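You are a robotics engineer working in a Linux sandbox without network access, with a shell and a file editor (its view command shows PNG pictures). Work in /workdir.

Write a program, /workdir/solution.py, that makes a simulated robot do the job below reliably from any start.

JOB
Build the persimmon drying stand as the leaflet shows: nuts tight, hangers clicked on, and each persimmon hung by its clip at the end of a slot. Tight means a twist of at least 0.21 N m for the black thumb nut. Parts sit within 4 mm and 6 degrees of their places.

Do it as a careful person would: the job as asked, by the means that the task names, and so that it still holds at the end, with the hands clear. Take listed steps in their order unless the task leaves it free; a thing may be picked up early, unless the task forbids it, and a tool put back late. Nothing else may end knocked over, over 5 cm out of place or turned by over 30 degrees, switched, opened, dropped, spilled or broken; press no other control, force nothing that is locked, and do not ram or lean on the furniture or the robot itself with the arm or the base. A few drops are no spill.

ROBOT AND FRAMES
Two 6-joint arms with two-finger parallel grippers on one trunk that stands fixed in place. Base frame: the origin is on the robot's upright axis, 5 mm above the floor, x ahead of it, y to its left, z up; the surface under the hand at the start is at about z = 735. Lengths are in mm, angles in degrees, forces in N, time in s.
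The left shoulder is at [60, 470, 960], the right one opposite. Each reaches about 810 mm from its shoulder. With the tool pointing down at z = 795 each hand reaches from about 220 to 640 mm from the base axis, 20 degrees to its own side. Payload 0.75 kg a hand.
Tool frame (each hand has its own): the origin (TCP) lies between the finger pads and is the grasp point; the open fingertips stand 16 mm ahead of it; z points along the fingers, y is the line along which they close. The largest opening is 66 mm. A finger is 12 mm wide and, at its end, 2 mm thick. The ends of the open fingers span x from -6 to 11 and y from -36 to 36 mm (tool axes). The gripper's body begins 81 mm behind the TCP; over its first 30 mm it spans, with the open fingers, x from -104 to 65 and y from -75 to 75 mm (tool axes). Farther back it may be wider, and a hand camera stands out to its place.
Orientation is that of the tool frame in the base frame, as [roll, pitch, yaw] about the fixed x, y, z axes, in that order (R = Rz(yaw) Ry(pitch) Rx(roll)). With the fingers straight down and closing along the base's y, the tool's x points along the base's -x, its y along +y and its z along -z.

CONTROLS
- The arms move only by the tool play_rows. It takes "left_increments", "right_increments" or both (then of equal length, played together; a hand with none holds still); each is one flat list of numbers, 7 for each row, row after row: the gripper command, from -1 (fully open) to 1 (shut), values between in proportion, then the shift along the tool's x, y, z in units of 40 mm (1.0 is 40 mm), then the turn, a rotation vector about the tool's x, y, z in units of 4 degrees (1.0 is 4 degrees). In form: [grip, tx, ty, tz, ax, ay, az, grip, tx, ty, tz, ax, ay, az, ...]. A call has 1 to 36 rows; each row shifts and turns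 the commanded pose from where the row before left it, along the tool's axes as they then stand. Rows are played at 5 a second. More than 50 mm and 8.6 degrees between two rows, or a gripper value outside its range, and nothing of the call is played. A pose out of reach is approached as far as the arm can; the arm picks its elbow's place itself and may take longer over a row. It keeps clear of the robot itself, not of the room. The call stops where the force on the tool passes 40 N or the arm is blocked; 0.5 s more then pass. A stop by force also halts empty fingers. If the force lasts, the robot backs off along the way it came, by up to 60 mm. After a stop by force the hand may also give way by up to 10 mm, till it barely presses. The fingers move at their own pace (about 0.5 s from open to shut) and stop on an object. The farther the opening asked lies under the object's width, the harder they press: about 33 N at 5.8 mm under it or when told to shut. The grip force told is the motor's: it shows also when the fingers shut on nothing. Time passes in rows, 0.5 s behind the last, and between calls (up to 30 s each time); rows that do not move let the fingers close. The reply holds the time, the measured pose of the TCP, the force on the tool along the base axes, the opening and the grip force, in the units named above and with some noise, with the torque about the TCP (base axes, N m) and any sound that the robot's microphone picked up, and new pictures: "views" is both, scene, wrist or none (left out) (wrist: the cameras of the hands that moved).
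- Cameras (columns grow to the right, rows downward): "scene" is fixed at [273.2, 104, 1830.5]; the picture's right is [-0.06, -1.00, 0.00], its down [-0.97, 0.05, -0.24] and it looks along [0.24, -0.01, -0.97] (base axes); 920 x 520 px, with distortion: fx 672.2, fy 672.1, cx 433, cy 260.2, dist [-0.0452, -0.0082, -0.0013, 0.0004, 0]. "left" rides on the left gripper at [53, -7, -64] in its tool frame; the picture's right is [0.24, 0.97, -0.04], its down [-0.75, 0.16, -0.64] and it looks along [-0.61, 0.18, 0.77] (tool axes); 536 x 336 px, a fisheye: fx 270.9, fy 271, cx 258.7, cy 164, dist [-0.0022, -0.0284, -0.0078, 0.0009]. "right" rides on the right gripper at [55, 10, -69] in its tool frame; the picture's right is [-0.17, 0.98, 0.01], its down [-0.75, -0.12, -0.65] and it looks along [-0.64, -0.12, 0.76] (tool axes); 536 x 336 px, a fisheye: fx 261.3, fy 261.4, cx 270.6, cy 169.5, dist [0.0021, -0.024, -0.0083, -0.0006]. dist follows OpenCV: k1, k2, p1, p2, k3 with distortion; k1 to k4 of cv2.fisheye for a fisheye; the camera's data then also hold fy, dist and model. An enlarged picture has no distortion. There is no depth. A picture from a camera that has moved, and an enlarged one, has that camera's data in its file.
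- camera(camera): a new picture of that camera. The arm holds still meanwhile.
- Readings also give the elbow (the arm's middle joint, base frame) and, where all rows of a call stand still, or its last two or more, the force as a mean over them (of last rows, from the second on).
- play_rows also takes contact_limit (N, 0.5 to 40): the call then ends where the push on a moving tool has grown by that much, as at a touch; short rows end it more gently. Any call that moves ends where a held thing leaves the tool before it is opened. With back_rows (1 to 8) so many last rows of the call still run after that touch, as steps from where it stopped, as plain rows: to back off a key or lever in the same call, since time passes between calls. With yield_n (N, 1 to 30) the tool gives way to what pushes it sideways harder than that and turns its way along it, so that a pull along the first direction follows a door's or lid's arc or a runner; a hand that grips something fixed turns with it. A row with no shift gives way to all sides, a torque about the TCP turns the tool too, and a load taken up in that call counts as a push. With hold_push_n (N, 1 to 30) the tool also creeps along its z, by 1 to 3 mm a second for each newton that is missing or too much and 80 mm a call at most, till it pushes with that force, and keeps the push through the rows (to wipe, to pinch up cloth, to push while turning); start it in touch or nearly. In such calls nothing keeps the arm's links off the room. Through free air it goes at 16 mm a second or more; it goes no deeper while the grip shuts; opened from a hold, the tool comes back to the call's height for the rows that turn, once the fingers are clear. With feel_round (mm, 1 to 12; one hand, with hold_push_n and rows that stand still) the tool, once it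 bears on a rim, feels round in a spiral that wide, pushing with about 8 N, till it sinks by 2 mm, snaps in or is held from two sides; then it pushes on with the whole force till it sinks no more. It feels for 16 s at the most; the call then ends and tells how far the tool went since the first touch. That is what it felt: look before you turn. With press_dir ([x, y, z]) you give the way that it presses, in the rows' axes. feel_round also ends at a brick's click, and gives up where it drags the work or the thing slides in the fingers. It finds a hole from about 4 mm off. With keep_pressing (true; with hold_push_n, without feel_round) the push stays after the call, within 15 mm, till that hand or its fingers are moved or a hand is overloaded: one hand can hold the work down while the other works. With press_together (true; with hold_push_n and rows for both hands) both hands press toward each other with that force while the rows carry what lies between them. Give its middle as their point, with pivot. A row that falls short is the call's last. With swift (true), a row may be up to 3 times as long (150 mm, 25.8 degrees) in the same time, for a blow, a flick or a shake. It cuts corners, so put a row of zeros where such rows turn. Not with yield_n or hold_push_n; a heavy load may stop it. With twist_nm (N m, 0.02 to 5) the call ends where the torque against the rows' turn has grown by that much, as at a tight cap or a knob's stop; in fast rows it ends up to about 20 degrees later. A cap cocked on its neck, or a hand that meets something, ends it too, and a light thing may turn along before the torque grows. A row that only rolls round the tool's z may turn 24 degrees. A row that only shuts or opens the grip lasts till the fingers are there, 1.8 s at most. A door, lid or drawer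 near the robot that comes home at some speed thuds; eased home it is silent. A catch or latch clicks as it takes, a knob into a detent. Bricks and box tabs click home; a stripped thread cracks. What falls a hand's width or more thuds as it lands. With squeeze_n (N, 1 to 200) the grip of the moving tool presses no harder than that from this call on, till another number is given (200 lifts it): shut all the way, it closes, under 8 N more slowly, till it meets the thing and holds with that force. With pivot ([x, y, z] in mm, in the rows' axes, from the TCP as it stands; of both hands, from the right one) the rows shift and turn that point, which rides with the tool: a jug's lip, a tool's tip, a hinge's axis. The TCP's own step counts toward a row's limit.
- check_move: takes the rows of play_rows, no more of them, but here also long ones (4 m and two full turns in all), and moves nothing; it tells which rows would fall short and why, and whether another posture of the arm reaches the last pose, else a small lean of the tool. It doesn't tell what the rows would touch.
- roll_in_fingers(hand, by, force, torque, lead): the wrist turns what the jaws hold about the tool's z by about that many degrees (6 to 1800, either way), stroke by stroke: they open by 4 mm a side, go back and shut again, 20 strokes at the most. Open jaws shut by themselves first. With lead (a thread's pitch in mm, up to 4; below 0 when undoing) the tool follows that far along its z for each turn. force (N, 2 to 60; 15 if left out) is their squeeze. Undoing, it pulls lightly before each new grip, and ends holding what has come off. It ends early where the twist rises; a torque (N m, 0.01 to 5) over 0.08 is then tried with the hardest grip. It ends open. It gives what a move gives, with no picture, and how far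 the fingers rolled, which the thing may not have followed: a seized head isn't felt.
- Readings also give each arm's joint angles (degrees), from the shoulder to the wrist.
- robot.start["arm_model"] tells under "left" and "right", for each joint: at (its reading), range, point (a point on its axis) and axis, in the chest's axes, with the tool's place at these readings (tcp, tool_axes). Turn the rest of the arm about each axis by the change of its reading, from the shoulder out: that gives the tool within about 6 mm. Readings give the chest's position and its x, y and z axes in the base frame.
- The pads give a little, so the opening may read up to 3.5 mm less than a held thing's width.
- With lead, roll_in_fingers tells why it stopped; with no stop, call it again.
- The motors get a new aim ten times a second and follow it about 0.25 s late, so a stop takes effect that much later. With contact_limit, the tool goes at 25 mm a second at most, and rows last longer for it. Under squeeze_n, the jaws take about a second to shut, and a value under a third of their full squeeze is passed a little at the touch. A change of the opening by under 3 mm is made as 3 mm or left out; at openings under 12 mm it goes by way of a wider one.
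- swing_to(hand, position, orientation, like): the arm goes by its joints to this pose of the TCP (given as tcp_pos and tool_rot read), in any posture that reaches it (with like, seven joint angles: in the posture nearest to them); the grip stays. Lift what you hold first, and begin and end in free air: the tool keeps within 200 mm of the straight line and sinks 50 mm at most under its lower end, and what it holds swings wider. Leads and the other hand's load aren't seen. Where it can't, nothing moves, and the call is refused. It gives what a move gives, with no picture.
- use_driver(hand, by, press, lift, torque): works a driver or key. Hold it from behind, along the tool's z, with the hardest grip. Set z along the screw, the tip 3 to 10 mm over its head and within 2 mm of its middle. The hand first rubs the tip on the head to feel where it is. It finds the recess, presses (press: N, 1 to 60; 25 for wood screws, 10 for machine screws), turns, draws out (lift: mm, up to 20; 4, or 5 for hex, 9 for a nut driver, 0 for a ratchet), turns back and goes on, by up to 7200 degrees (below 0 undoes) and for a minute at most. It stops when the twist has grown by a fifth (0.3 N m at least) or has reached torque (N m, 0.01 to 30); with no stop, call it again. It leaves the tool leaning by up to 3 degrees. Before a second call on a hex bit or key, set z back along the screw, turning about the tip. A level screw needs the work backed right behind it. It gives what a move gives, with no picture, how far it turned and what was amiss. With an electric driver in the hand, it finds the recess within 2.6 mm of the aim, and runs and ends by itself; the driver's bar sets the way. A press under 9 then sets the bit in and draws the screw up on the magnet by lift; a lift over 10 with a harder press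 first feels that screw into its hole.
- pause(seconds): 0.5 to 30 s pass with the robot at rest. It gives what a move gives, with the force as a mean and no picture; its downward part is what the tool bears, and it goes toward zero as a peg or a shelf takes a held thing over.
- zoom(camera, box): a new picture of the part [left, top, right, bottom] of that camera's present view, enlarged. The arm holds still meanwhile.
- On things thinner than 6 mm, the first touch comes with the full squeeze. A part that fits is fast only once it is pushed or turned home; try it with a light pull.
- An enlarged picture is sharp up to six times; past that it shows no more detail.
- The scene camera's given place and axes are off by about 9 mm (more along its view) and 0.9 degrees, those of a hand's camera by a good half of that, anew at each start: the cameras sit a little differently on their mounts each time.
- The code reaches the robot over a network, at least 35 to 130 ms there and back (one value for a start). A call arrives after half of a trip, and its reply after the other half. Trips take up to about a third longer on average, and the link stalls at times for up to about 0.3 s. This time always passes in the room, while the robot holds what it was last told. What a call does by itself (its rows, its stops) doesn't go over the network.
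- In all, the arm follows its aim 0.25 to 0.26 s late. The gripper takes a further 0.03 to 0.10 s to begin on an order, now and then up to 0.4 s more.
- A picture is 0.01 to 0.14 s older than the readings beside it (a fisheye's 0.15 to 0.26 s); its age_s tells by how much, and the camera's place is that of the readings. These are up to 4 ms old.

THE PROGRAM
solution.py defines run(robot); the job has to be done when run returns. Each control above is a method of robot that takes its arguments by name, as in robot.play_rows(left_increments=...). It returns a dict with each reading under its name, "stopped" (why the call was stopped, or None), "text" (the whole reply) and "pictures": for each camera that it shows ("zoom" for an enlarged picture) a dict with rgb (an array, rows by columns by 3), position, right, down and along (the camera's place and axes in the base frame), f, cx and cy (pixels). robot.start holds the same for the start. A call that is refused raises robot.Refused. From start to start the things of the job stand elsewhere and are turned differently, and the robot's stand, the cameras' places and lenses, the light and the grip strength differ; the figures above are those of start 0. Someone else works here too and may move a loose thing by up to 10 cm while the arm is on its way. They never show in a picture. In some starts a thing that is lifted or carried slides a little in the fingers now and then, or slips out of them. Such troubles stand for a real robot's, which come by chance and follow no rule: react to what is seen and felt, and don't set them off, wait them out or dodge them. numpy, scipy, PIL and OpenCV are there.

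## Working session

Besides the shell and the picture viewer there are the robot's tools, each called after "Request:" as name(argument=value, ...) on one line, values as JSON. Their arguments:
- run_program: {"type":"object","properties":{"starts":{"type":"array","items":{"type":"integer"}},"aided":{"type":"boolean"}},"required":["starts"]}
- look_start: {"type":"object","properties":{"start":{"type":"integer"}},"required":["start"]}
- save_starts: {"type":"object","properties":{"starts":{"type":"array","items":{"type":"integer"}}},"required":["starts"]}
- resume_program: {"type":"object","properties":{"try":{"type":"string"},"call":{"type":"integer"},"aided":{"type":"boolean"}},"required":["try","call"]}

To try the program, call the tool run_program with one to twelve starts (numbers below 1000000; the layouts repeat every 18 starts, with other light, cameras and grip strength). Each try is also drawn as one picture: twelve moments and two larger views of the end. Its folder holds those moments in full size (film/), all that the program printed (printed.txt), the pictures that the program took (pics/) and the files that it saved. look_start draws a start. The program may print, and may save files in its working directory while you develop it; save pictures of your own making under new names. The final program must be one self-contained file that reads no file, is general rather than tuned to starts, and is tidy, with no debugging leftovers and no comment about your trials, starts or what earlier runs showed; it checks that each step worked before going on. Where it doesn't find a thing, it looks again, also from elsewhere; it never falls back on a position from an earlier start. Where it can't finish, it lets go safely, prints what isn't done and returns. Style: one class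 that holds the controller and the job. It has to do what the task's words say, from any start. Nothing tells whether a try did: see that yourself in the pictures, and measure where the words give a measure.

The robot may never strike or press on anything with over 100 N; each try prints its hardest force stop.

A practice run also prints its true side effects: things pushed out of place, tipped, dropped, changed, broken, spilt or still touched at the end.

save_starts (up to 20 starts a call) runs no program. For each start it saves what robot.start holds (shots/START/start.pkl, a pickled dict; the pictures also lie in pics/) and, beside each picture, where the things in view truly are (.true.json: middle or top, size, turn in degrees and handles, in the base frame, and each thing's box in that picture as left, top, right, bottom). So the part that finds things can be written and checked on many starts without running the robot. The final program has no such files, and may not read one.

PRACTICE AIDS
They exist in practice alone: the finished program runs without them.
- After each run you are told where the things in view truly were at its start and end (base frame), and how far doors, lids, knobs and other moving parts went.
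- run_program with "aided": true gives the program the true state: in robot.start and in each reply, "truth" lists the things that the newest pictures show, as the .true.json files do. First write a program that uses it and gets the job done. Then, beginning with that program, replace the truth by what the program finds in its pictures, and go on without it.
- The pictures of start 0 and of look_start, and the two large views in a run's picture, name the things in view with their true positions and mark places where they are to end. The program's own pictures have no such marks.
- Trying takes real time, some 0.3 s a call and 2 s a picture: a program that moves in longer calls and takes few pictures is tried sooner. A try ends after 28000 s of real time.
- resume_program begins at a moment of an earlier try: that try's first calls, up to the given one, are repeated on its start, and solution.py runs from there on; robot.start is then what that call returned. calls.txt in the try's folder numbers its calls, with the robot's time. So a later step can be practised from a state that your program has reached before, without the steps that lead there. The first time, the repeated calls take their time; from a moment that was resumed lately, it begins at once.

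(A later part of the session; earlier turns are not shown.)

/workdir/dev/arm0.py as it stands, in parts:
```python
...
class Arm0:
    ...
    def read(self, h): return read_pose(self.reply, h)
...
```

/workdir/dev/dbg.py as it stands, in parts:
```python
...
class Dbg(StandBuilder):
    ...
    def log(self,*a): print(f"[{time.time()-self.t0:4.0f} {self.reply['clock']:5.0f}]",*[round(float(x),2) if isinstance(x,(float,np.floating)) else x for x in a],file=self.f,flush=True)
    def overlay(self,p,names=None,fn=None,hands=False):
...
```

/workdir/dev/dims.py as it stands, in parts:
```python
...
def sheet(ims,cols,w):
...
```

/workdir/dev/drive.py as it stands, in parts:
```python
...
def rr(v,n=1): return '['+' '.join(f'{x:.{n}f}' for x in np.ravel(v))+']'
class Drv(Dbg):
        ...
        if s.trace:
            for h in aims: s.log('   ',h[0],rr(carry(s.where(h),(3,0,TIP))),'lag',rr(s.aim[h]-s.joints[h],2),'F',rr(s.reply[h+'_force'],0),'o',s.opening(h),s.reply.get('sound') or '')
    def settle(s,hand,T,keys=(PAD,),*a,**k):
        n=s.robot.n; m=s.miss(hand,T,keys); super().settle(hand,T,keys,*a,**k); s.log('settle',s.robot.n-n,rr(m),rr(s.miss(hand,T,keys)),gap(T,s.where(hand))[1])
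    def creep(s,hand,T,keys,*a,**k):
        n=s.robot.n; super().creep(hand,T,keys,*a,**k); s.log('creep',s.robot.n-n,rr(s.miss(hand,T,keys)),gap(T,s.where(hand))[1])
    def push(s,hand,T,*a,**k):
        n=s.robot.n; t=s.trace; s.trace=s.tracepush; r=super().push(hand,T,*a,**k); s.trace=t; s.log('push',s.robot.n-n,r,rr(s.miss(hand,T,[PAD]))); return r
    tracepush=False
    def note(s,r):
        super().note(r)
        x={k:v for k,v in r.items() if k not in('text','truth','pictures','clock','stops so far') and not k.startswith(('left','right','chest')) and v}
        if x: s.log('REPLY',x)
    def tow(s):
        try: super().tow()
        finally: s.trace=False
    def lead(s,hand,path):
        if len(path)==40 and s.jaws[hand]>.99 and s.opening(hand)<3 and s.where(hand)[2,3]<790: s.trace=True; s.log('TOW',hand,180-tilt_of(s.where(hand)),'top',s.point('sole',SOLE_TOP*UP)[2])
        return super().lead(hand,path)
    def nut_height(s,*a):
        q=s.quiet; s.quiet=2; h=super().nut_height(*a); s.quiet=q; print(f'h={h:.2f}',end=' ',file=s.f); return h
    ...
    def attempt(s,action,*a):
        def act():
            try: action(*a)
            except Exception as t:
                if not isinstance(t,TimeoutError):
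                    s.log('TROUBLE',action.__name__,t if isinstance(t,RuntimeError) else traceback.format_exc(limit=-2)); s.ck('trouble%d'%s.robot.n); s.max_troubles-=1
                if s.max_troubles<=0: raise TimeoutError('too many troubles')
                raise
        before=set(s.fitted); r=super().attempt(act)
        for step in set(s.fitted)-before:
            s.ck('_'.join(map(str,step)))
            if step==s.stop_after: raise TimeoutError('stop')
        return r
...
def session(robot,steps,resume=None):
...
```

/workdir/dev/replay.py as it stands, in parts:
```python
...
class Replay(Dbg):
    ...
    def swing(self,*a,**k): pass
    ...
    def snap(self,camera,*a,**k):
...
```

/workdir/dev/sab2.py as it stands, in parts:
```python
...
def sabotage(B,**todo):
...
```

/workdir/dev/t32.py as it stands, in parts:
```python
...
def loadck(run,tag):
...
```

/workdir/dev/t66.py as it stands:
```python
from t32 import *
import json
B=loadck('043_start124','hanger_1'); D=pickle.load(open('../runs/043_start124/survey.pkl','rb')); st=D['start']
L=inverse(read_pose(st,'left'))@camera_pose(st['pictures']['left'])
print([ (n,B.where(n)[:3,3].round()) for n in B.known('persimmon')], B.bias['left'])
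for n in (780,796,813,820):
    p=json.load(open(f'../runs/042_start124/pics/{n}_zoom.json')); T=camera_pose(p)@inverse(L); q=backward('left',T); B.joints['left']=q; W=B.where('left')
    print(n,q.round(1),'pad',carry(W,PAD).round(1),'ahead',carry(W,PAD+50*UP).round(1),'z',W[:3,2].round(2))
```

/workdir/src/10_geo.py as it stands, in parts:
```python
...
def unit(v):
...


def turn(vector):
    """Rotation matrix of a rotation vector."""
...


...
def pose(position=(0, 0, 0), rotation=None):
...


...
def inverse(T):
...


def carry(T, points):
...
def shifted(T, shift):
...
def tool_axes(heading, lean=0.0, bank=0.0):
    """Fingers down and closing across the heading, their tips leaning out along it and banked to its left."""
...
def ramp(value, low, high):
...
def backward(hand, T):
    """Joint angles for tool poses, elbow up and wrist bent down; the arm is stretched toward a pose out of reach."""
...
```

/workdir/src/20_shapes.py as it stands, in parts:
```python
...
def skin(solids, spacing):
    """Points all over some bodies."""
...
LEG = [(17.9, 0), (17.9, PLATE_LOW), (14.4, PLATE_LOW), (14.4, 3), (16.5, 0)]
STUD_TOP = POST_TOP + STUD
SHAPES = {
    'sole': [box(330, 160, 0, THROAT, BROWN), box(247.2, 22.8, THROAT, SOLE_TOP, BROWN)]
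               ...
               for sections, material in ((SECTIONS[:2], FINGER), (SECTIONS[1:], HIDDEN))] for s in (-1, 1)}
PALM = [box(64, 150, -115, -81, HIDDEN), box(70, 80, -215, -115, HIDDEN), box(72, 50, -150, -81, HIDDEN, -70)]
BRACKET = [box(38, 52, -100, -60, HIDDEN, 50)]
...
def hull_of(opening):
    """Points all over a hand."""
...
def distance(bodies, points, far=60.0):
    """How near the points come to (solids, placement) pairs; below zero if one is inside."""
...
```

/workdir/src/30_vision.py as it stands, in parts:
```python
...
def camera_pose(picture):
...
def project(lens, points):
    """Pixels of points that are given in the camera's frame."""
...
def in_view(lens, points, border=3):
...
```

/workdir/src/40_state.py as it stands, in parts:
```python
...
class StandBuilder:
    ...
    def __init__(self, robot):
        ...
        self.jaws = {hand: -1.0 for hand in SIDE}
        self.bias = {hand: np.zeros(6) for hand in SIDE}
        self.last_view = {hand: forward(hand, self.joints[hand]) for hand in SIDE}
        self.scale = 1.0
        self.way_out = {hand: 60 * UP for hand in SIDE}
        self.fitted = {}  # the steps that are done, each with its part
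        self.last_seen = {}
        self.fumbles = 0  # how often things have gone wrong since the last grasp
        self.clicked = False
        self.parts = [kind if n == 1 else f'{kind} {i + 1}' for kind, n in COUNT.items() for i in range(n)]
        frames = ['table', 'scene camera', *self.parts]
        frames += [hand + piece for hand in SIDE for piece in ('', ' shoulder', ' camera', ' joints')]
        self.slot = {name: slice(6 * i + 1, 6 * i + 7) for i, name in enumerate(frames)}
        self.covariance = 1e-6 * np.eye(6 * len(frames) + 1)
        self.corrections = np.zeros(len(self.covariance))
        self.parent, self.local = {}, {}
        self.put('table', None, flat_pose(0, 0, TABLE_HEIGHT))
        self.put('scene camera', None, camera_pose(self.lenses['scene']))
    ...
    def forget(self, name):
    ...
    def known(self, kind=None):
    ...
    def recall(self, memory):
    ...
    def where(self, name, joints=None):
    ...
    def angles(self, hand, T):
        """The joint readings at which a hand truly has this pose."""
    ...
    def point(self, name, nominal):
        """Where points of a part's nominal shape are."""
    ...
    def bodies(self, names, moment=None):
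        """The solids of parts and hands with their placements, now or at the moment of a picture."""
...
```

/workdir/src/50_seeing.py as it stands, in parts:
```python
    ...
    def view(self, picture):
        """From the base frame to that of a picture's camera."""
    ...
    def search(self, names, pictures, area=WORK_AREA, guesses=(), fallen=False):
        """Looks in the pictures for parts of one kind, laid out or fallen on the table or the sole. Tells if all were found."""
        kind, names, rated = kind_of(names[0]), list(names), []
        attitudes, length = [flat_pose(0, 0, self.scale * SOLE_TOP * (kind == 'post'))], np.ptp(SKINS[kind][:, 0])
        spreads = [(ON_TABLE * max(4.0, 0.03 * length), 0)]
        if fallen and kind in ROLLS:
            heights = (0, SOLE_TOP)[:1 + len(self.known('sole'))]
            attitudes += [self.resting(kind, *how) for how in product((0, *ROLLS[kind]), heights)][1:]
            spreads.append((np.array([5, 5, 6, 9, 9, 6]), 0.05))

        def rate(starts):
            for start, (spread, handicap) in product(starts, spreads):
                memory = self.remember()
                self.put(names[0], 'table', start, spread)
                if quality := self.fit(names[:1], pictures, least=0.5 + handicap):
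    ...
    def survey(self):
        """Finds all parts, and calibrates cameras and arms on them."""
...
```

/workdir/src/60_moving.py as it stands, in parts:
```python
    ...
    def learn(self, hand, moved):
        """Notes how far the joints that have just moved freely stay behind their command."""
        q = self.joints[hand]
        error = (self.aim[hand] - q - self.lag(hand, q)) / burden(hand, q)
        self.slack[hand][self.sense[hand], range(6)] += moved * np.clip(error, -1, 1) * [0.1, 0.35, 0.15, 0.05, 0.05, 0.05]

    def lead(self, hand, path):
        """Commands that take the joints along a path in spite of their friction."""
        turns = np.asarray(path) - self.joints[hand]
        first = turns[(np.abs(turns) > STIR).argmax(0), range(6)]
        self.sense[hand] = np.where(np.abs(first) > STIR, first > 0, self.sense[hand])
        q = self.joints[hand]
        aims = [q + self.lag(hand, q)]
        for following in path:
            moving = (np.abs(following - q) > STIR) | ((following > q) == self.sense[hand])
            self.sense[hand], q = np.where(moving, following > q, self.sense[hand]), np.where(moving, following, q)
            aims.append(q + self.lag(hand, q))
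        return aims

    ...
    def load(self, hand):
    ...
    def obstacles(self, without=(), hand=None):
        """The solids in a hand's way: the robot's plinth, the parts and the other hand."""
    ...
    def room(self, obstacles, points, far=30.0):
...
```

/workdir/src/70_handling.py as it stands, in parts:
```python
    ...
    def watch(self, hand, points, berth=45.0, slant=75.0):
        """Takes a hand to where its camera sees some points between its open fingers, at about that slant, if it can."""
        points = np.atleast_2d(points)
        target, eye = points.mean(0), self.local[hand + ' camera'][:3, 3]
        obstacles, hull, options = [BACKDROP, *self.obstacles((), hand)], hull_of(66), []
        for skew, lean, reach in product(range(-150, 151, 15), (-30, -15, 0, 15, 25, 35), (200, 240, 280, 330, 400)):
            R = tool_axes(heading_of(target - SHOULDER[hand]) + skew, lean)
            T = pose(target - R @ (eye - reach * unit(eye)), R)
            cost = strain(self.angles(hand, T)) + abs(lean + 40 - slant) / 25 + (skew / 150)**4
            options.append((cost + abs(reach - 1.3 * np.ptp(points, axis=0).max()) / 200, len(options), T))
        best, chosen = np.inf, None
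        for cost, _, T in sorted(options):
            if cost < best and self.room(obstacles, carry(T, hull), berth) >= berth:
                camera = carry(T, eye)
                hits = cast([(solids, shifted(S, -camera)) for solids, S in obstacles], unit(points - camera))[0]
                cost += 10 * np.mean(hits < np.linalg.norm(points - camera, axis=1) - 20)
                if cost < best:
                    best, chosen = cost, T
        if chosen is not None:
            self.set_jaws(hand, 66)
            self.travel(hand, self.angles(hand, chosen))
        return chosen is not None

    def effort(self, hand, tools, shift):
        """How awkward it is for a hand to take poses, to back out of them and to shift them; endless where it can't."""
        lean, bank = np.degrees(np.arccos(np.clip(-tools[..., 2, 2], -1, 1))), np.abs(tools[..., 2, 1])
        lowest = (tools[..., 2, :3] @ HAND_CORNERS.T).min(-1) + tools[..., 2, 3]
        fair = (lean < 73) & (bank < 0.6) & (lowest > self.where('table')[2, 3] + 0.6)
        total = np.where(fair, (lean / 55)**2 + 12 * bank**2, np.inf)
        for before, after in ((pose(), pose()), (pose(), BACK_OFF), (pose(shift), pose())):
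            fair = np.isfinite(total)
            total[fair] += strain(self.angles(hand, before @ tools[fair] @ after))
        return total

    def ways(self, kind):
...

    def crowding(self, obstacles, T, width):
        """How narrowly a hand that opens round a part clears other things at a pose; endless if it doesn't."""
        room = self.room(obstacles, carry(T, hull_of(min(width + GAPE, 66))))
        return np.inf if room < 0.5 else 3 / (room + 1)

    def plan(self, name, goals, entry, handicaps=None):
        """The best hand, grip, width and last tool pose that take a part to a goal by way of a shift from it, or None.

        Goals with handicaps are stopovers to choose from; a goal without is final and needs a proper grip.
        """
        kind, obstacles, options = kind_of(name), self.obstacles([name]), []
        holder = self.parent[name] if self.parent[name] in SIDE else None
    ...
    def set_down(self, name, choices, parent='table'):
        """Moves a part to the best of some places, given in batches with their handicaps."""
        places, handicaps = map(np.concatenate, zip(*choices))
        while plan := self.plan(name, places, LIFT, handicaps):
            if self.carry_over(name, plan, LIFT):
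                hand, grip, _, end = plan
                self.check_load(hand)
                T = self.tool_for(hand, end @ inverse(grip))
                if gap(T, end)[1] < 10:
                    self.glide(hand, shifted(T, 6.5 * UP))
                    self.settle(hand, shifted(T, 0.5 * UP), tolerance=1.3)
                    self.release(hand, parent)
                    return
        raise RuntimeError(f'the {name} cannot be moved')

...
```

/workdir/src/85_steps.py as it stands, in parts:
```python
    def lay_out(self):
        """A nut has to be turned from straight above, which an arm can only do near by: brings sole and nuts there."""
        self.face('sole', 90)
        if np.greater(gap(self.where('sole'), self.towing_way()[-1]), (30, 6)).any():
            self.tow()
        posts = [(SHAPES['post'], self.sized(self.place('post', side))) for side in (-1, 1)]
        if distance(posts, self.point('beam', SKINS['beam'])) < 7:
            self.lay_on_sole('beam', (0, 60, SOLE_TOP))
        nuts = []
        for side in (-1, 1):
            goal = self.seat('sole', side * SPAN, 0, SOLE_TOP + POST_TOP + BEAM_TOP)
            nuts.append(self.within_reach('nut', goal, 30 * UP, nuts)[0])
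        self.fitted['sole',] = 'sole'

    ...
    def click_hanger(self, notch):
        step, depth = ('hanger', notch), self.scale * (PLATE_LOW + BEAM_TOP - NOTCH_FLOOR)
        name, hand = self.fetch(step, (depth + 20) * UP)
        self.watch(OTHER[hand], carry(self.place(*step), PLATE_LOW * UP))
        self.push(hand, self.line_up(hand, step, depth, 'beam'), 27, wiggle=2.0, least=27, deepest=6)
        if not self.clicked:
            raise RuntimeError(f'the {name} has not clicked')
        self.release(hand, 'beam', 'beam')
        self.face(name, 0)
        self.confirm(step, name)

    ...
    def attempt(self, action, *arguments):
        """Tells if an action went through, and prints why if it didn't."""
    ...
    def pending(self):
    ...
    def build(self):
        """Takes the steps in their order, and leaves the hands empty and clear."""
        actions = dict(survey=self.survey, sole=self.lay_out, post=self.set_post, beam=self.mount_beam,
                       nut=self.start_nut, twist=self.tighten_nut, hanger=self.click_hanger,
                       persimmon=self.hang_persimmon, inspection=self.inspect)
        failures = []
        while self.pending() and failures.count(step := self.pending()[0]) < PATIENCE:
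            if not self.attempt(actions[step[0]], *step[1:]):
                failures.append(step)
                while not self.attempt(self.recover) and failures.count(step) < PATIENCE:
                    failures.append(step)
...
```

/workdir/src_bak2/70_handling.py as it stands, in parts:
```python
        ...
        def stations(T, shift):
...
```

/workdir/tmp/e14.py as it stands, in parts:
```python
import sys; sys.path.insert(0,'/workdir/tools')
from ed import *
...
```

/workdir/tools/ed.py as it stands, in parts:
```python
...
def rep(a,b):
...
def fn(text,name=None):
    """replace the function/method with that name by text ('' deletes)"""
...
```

```bash
cd /workdir/dev && cat > t67.py <<'E'
from t32 import *
c=[]
for run in ['043_start124','043_start108','043_start115','043_start118']:
  B=loadck(run,'survey')
  for f in sorted(glob.glob(f'../runs/{run}/se_*.pkl'))+[f'../runs/{run}/survey.pkl']:
    D=pickle.load(open(f,'rb')); mem,P=(D['memory'],D['pics']) if isinstance(D,dict) else (D[0],D[2]); B.recall(mem)
    for p in P:
        for h in SIDE:
            if p['camera'].startswith(h): continue
            T=B.view(p)@B.where(h,p['joints']); Q=carry(T,[(-104,0,-81),(-104,0,-200),(30,0,-200),(30,0,-60)])
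            if in_view(p,Q).all():
                d=unit(Q.mean(0)); s=abs(d@T[:3,1])**3*min(p['f']/np.linalg.norm(Q.mean(0)),2)
                if s>.45 and all(p['id']!=x[2] for x in c):
                    im=B.overlay(p,['sole'],hands=True); im=im if p['camera'][0]=='s' else im[::-1,::-1]; px=project(p,Q); m=px.mean(0).astype(int); r=int(np.ptp(px,axis=0).max()*.85)
                    im=np.pad(im,((r,r),(r,r),(0,0)))[m[1]:m[1]+2*r,m[0]:m[0]+2*r]; c.append((s,(255*(im/255.)**.5).astype(np.uint8),p['id']))
c.sort(key=lambda x:-x[0]); print([(round(x[0],2),x[2]) for x in c]); sheet([x[1] for x in c[:3]],cols=3,w=440)
E
python t67.py
```

```text
[]Traceback (most recent call last):
  File "/workdir/dev/t67.py", line 16, in <module>
    c.sort(key=lambda x:-x[0]); print([(round(x[0],2),x[2]) for x in c]); sheet([x[1] for x in c[:3]],cols=3,w=440)
                                                                          ~~~~~^^^^^^^^^^^^^^^^^^^^^^^^^^^^^^^^^^^^
  File "/workdir/dev/replay.py", line 17, in sheet
    H=max(i.shape[0] for i in ims); rows=-(-len(ims)//cols); out=np.zeros((rows*H,cols*w,3),np.uint8)
ValueError: max() iterable argument is empty
```

View /workdir/tmp/a.jpg

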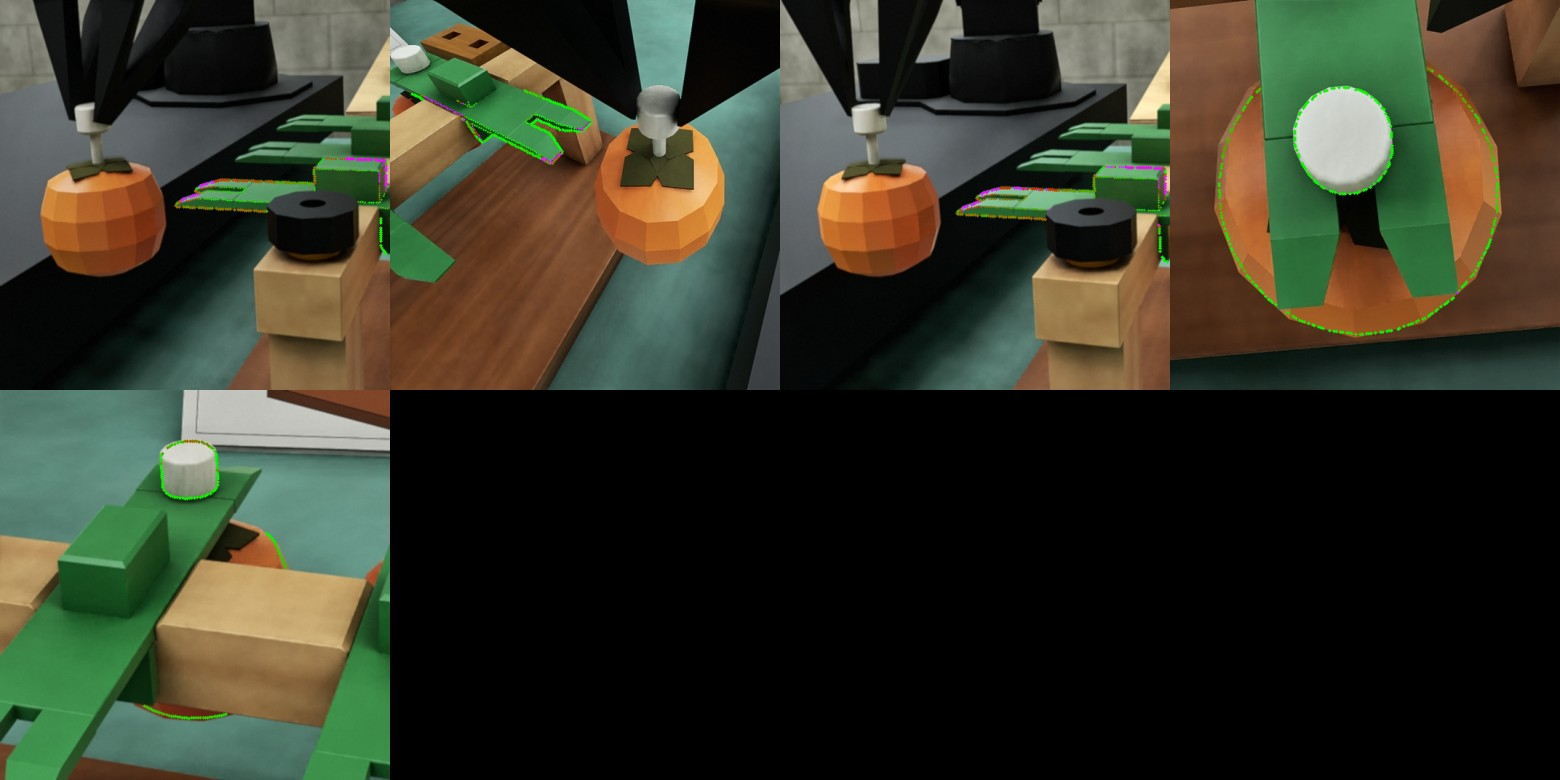

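```bash
cd /workdir && grep -o "CK survey [0-9]*" runs/043_start124/log.txt; cat > solution.py <<'E'
import sys; sys.path.insert(0,'/workdir/dev')
from drive import *
from replay import sheet
def steps(B):
    ims=[]
    for roll in (90,-90,0):
        T=pose((600,300,1120),tool_axes(-20,65)@turn(roll*UP)); B.swing('left',[B.angles('left',T)])
        P=carry(B.where('left'),list(product((-120,100),(-80,80),(-250,20))))
        p=B.snap('scene',P,5)[0]; p['rgb']=(255*(p['rgb']/255.)**.55).astype(np.uint8); ims.append(B.overlay(p,['sole'],hands=True))
    sheet(ims,cols=3,w=500)
def run(robot): session(robot,steps,('043_start124','survey'))
E
```

```text
CK survey 56
```

Request:
resume_program(try="043_start124", call=56)

```text
start 124: the program ran to its end; ended at 139 s after 6 calls; force stops 0; side effects: none; picture: runs/044_start124/film.png
truly, at the start (base frame, mm): drying stand sole middle [566.0, -1.0, 760.0], turned -97.0 degrees; notched beam middle [425.0, 5.0, 757.0], turned -90.0 degrees; stand post middle [538.0, -249.0, 833.0], turned 87.0 degrees; stand post middle [604.0, -252.0, 833.0], turned 176.0 degrees; peeled persimmon middle [363.0, 212.0, 786.0], turned -127.0 degrees; peeled persimmon middle [523.0, 241.0, 786.0], turned -82.0 degrees; peeled persimmon middle [651.0, 213.0, 786.0], turned -101.0 degrees; peeled persimmon middle [471.0, 313.0, 786.0], turned -67.0 degrees; peeled persimmon middle [558.0, 339.0, 786.0], turned -84.0 degrees; peeled persimmon middle [658.0, 359.0, 786.0], turned -93.0 degrees; black thumb nut middle [404.0, -214.0, 754.0], turned -59.0 degrees; black thumb nut middle [351.0, -148.0, 754.0], turned -112.0 degrees; green fruit hanger middle [417.0, -389.0, 763.0], turned 0.0 degrees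; green fruit hanger middle [503.0, -394.0, 763.0], turned 1.0 degrees; green fruit hanger middle [593.0, -416.0, 763.0], turned 4.0 degrees; post block middle [571.0, -251.0, 760.0], turned -93.0 degrees
truly, at the end (base frame, mm): drying stand sole middle [566.0, -1.0, 760.0], turned -97.0 degrees; notched beam middle [425.0, 5.0, 757.0], turned -90.0 degrees; stand post middle [538.0, -249.0, 833.0], turned 87.0 degrees; stand post middle [604.0, -252.0, 833.0], turned 176.0 degrees; peeled persimmon middle [363.0, 212.0, 786.0], turned -127.0 degrees; peeled persimmon middle [523.0, 241.0, 786.0], turned -82.0 degrees; peeled persimmon middle [651.0, 213.0, 786.0], turned -101.0 degrees; peeled persimmon middle [471.0, 313.0, 786.0], turned -67.0 degrees; peeled persimmon middle [558.0, 339.0, 786.0], turned -84.0 degrees; peeled persimmon middle [658.0, 359.0, 786.0], turned -93.0 degrees; black thumb nut middle [404.0, -214.0, 754.0], turned -59.0 degrees; black thumb nut middle [351.0, -148.0, 754.0], turned -112.0 degrees; green fruit hanger middle [417.0, -389.0, 763.0], turned 0.0 degrees; green fruit hanger middle [503.0, -394.0, 763.0], turned 1.0 degrees; green fruit hanger middle [593.0, -416.0, 763.0], turned 4.0 degrees; drying stand leaflet middle [797.0, 73.0, 880.0], turned -92.0 degrees
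```

View /workdir/tmp/a.jpg

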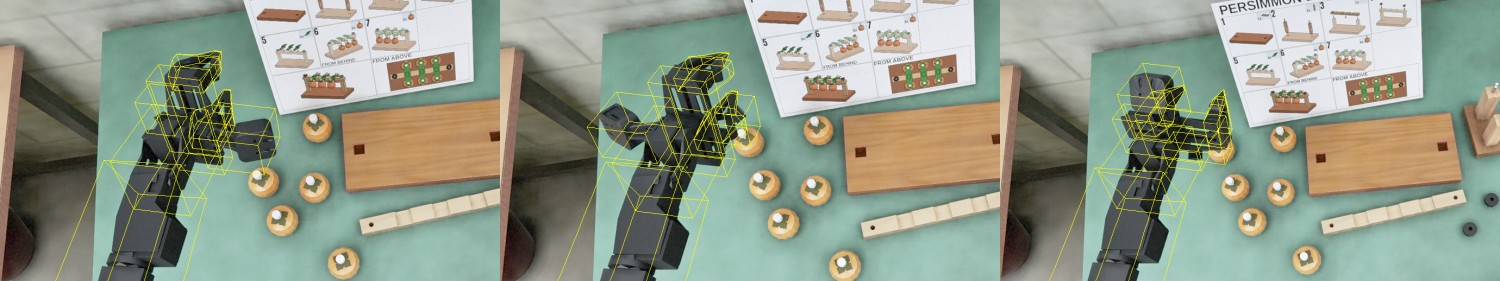

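```bash
cd /workdir/dev && cat >> t66.py <<'E'
p=json.load(open(f'../runs/042_start124/pics/780_zoom.json')); T=camera_pose(p)@inverse(L); q=backward('left',T); q[1]+=2.4; B.joints['left']=q; W=B.where('left')
W=shifted(W,B.point('persimmon 1',73*UP)-carry(W,PAD))
for i,s in enumerate(PALM+BRACKET):
    P=carry(W,skin([s],4)); print(i,sorted((round(distance(B.bodies([n]),P),1),n) for n in B.known())[:2])
print(B.crowding(B.obstacles(['persimmon 1']),W,15))
E
python t66.py | tail -5; python - <<'E'
from PIL import Image
import glob,numpy as np
F=sorted(glob.glob('/workdir/runs/044_start124/pics/*zoom.png'))[-3:]; print(F,Image.open(F[0]).size)
E
```

```text
0 [(np.float64(47.2), 'beam'), (np.float64(50.9), 'post 1')]
1 [(np.float64(30.7), 'nut 1'), (np.float64(36.0), 'beam')]
2 [(np.float64(10.2), 'hanger 3'), (np.float64(19.7), 'beam')]
3 [(60.0, 'beam'), (60.0, 'block')]
0.2972916559742223
['/workdir/runs/044_start124/pics/071_zoom.png', '/workdir/runs/044_start124/pics/074_zoom.png', '/workdir/runs/044_start124/pics/076_zoom.png'] (920, 518)
```

```bash
cd /workdir/dev && cat > t68.py <<'E'
from t32 import *
import json
B=loadck('044_start124','end'); ims=[]
for n,roll in (('071',90),('074',-90)):
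    p=json.load(open(f'../runs/044_start124/pics/{n}_zoom.json')); im=np.array(Image.open(f'../runs/044_start124/pics/{n}_zoom.png').convert('RGB')); im=(255*(im/255.)**.5).astype(np.uint8)
    T=inverse(B.where('scene camera'))@pose((600,300,1120),tool_axes(-20,65)@turn(roll*UP)); im=cv2.resize(im,None,fx=2.5,fy=2.5)
    for x,z in product(range(-140,101,20),range(-200,-19,20)):
        u,v=(2.5*project(p,carry(T,(x,0,z)))).astype(int); cv2.circle(im,(u,v),2,(255,0,0) if x in(0,-100) or z==-100 else (255,255,0),-1)
    u,v=(2.5*project(p,carry(T,(-20,0,-100)))).astype(int); ims.append(im[v-280:v+280,max(u-350,0):max(u-350,0)+700])
sheet(ims,cols=2,w=560)
E
python t68.py
```

```text
(no output)
```

View /workdir/tmp/a.jpg

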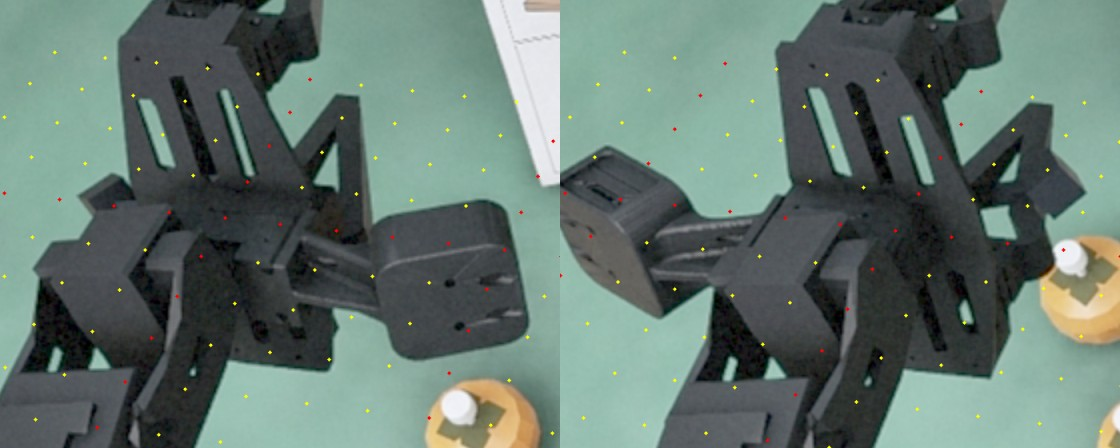

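```bash
cd /workdir && cat > tmp/e15.py <<'E'
import sys; sys.path.insert(0,'/workdir/tools')
from ed import *
fn('''
    def crowding(self, obstacles, T, width):
        """How narrowly a hand that opens round a part clears other things at a pose; endless if it doesn't."""
        points = carry(T, hull_of(min(width + GAPE, 66)))
        palm, fingers = (self.room(obstacles, piece) for piece in np.split(points, [len(PALM_SKIN)]))
        return np.inf if min(palm, fingers) < 0.5 else 3 / (fingers + 1) + 8 * ramp(palm, 28, 0)**2

    def dislike(self, tools):
        """After setbacks some orientations of the tool count for less, so that a step is tried in other ways."""
        return 0.4 * min(self.setbacks, 3) * (3 - (tools[..., :3, :3] * self.whim).sum((-2, -1)))
''','crowding')
rep("box(72, 50, -150, -81, HIDDEN, -70)","box(76, 54, -155, -79, HIDDEN, -72)")
rep("(lean / 55)**2 + 12 * bank**2, np.inf)","(lean / 55)**2 + 12 * bank**2 + self.dislike(tools), np.inf)")
rep("+ abs(lean + 40 - slant) / 25 + (skew / 150)**4\n","+ abs(lean + 40 - slant) / 25 + (skew / 150)**4 + self.dislike(T)\n")
rep("""        self.clicked = False
        self.parts =""","""        self.setbacks, self.whim = 0, np.eye(3)  # how often the present step has failed, and the orientation now liked
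        self.clicked = False
        self.parts =""")
rep("""        failures = []
        while self.pending() and failures.count(step := self.pending()[0]) < PATIENCE:
""","""        failures = []
        while self.pending() and failures.count(step := self.pending()[0]) < PATIENCE:
            self.setbacks, self.whim = failures.count(step), tool_axes(self.random.uniform(0, 360), self.random.uniform(-40, 40))
""")
rep("""        q = self.joints[hand]
        aims = [q + self.lag(hand, q)]
        for following in path:
            moving = (np.abs(following - q) > STIR) | ((following > q) == self.sense[hand])
""","""        q, behind = self.joints[hand], 0
        aims = [q + self.lag(hand, q)]
        for following in path:
            moving = (np.abs(following - q) > STIR + behind) | ((following > q) == self.sense[hand])
            behind = 0.45 * (behind + moving * np.abs(following - q))
""")
rep('''"""Commands that take the joints along a path in spite of their friction."""''','''"""Commands that take the joints along a path in spite of their friction; each catches up before it turns back."""''')
rep("heights = (0, SOLE_TOP)[:1 + len(self.known('sole'))]","heights = (0, SOLE_TOP, STAND_TOP)[:1 + len(self.known('sole')) * (1 + (('beam',) in self.fitted))]")
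rep("STUD_TOP = POST_TOP + STUD\n","STUD_TOP, STAND_TOP = POST_TOP + STUD, SOLE_TOP + POST_TOP + BEAM_TOP\n")
rep("side * SPAN, 0, SOLE_TOP + POST_TOP + BEAM_TOP)","side * SPAN, 0, STAND_TOP)")
rep("laid out or fallen on the table or the sole. Tells if all were found.","laid out or fallen on the table or the stand. Tells if it found all.")
rep("""        raise RuntimeError(f'the {name} cannot be moved')""","""        if self.parent[name] not in SIDE:
            self.forget(name)
        raise RuntimeError(f'the {name} cannot be moved')""")
E
python tmp/e15.py; python - <<'E'
import re,glob,numpy as np
for f in sorted(glob.glob('/workdir/runs/043*/log.txt')):
    L=open(f).read().split('\n'); kind=None; rows=[]
    for l in L:
        m=re.search(r'GRASP (\w+).* (left|right) lean (\d+)',l)
        if m: kind=m.groups()
        m=re.search(r'\]     [lr] \[(.*?)\] lag .* F \[(.*?)\]',l)
        if m: rows.append([float(x) for x in (m.group(1)+' '+m.group(2)).split()])
        if ' creep ' in l: rows=[]
        if '] push ' in l and kind[0]=='hanger':
            R=np.array(rows); R[:,:3]-=R[-1,:3]; print(f[-11:-8],kind[1][0],kind[2],' '.join(f'{r[2]:.0f}:{r[0]:.1f},{r[1]:.1f}' for r in R[:-1]).replace('0.','.'))
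E
```

```text
108 r 15 17:-.8,-1.4 12:-.6,-.7 7:-.2,-.2 2:-.5,-.4 2:.6,.0 1:.8,.1 1:.4,.0 0:.2,-.2
108 r 15 17:-.8,-.7 12:-.4,-.6 8:-.4,-1.0 4:-.5,-.8 1:-.6,-.1 1:-.4,.1 1:-.3,.2 1:-.2,.2 1:.0,.1 1:.0,.0 1:.1,-.1 0:-.1,-.4
108 r 30 15:.2,-2.2 11:.3,-1.6 7:.5,-1.2 3:.3,-.4 1:.2,.0 1:.3,.0 1:.4,.1 1:.4,.0 1:.3,-.2 1:.4,-.4 1:.7,-.5 0:.5,-.3
115 r 15 19:.1,-.4 14:.5,-.9 8:.8,-.9 5:.6,-1.1 2:-.1,-.7 2:.0,-.5 1:.1,-.3 1:.4,.0 1:.3,.0 1:.4,.0 0:-.1,-.1
115 r 20 14:-.4,-2.0 6:-.2,-1.8 1:-.1,-.4 1:.2,.0 1:.3,.2 1:.2,.1 0:.0,.0
115 r 30 12:.3,-2.1 4:-.4,-.4 1:-.3,.1 1:-.3,.1 1:-.2,.2 1:-.1,.2 1:-.1,.1 1:-.1,.0 0:-.1,-.1
118 r 10 17:-.3,-.2 12:-.4,-.2 6:.1,-.4 1:.2,-.2 1:.7,.1 1:.6,.3 1:.5,.2 1:.5,.2 1:.4,.1 -0:.0,.1
118 r 10 14:-.2,-.1 8:-.1,-.2 2:-.4,.2 1:.0,.5 1:.0,.5 1:.2,.5 1:.0,.3 1:-.1,.3 -0:-.1,.1
118 r 25 18:-.3,.1 19:.3,.9 15:-.1,-.2 13:-.3,.0 13:-.3,.0 9:-.1,-.3 7:.1,.3 7:.1,.2 4:-.1,-.6 3:.1,-.1 2:.1,-.1 1:.5,.2 1:.4,.1 1:.4,.1 1:.2,.0 1:.2,.0 -0:-.3,.0
124 r 15 18:-1.4,-.8 15:-.4,.0 10:-.2,.3 6:.0,.0 2:-.2,.2 2:-.1,.3 2:-.1,.2 2:-.1,.2 2:-.1,.2 2:.0,.2 2:.1,.2 0:.1,-.1
124 r 15 19:-1.5,1.0 15:-1.2,1.3 10:-1.2,1.0 5:-1.0,1.4 5:.9,1.1 4:1.3,1.0 1:.2,.1 1:.2,.2 1:.3,.2 1:.5,.2 1:.3,.3 1:.3,.3 0:.0,-.2
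124 r 25 21:.0,-.1 14:-.8,-2.0 10:.1,-.4 8:.0,-.5 7:.1,-.2 6:.1,-.5 4:.2,-.6 1:.3,-.3 1:.5,.0 1:.5,.0 1:.6,-.1 1:.5,-.1 1:.3,-.2 0:.1,-.1
```

```bash
cd /workdir && sed -i "s/27, wiggle=2.0, least=27/27, wiggle=3.5, least=27/" src/85_steps.py && python - <<'E'
s=open('/workdir/dev/drive.py').read()
s=s.replace("    tracepush=False\n","""    tracepush=False
    def swing(s,hand,stations,*a,**k):
        super().swing(hand,stations,*a,**k); e=s.joints[hand]-stations[-1]
        if np.abs(e).max()>.8: s.log('SWING',hand,rr(e),len(stations))
""")
s=s.replace("        before=set(s.fitted); r=super().attempt(act)","        before=set(s.fitted)\n        with __import__('contextlib').redirect_stdout(None): r=super().attempt(act)")
open('/workdir/dev/drive.py','w').write(s)
E
cat > solution.py <<'E'
import sys; sys.path.insert(0,'/workdir/dev')
from sab2 import *
def steps(B):
    sabotage(B,hanger=0.7,nut=0.8,post=0.6,beam=0.6); B.max_troubles=14; B.stop_after=('hanger',1); B.limit=3000; B.build()
def run(robot): session(robot,steps)
E
python -c "import solution"
```

```text
(no output)
```

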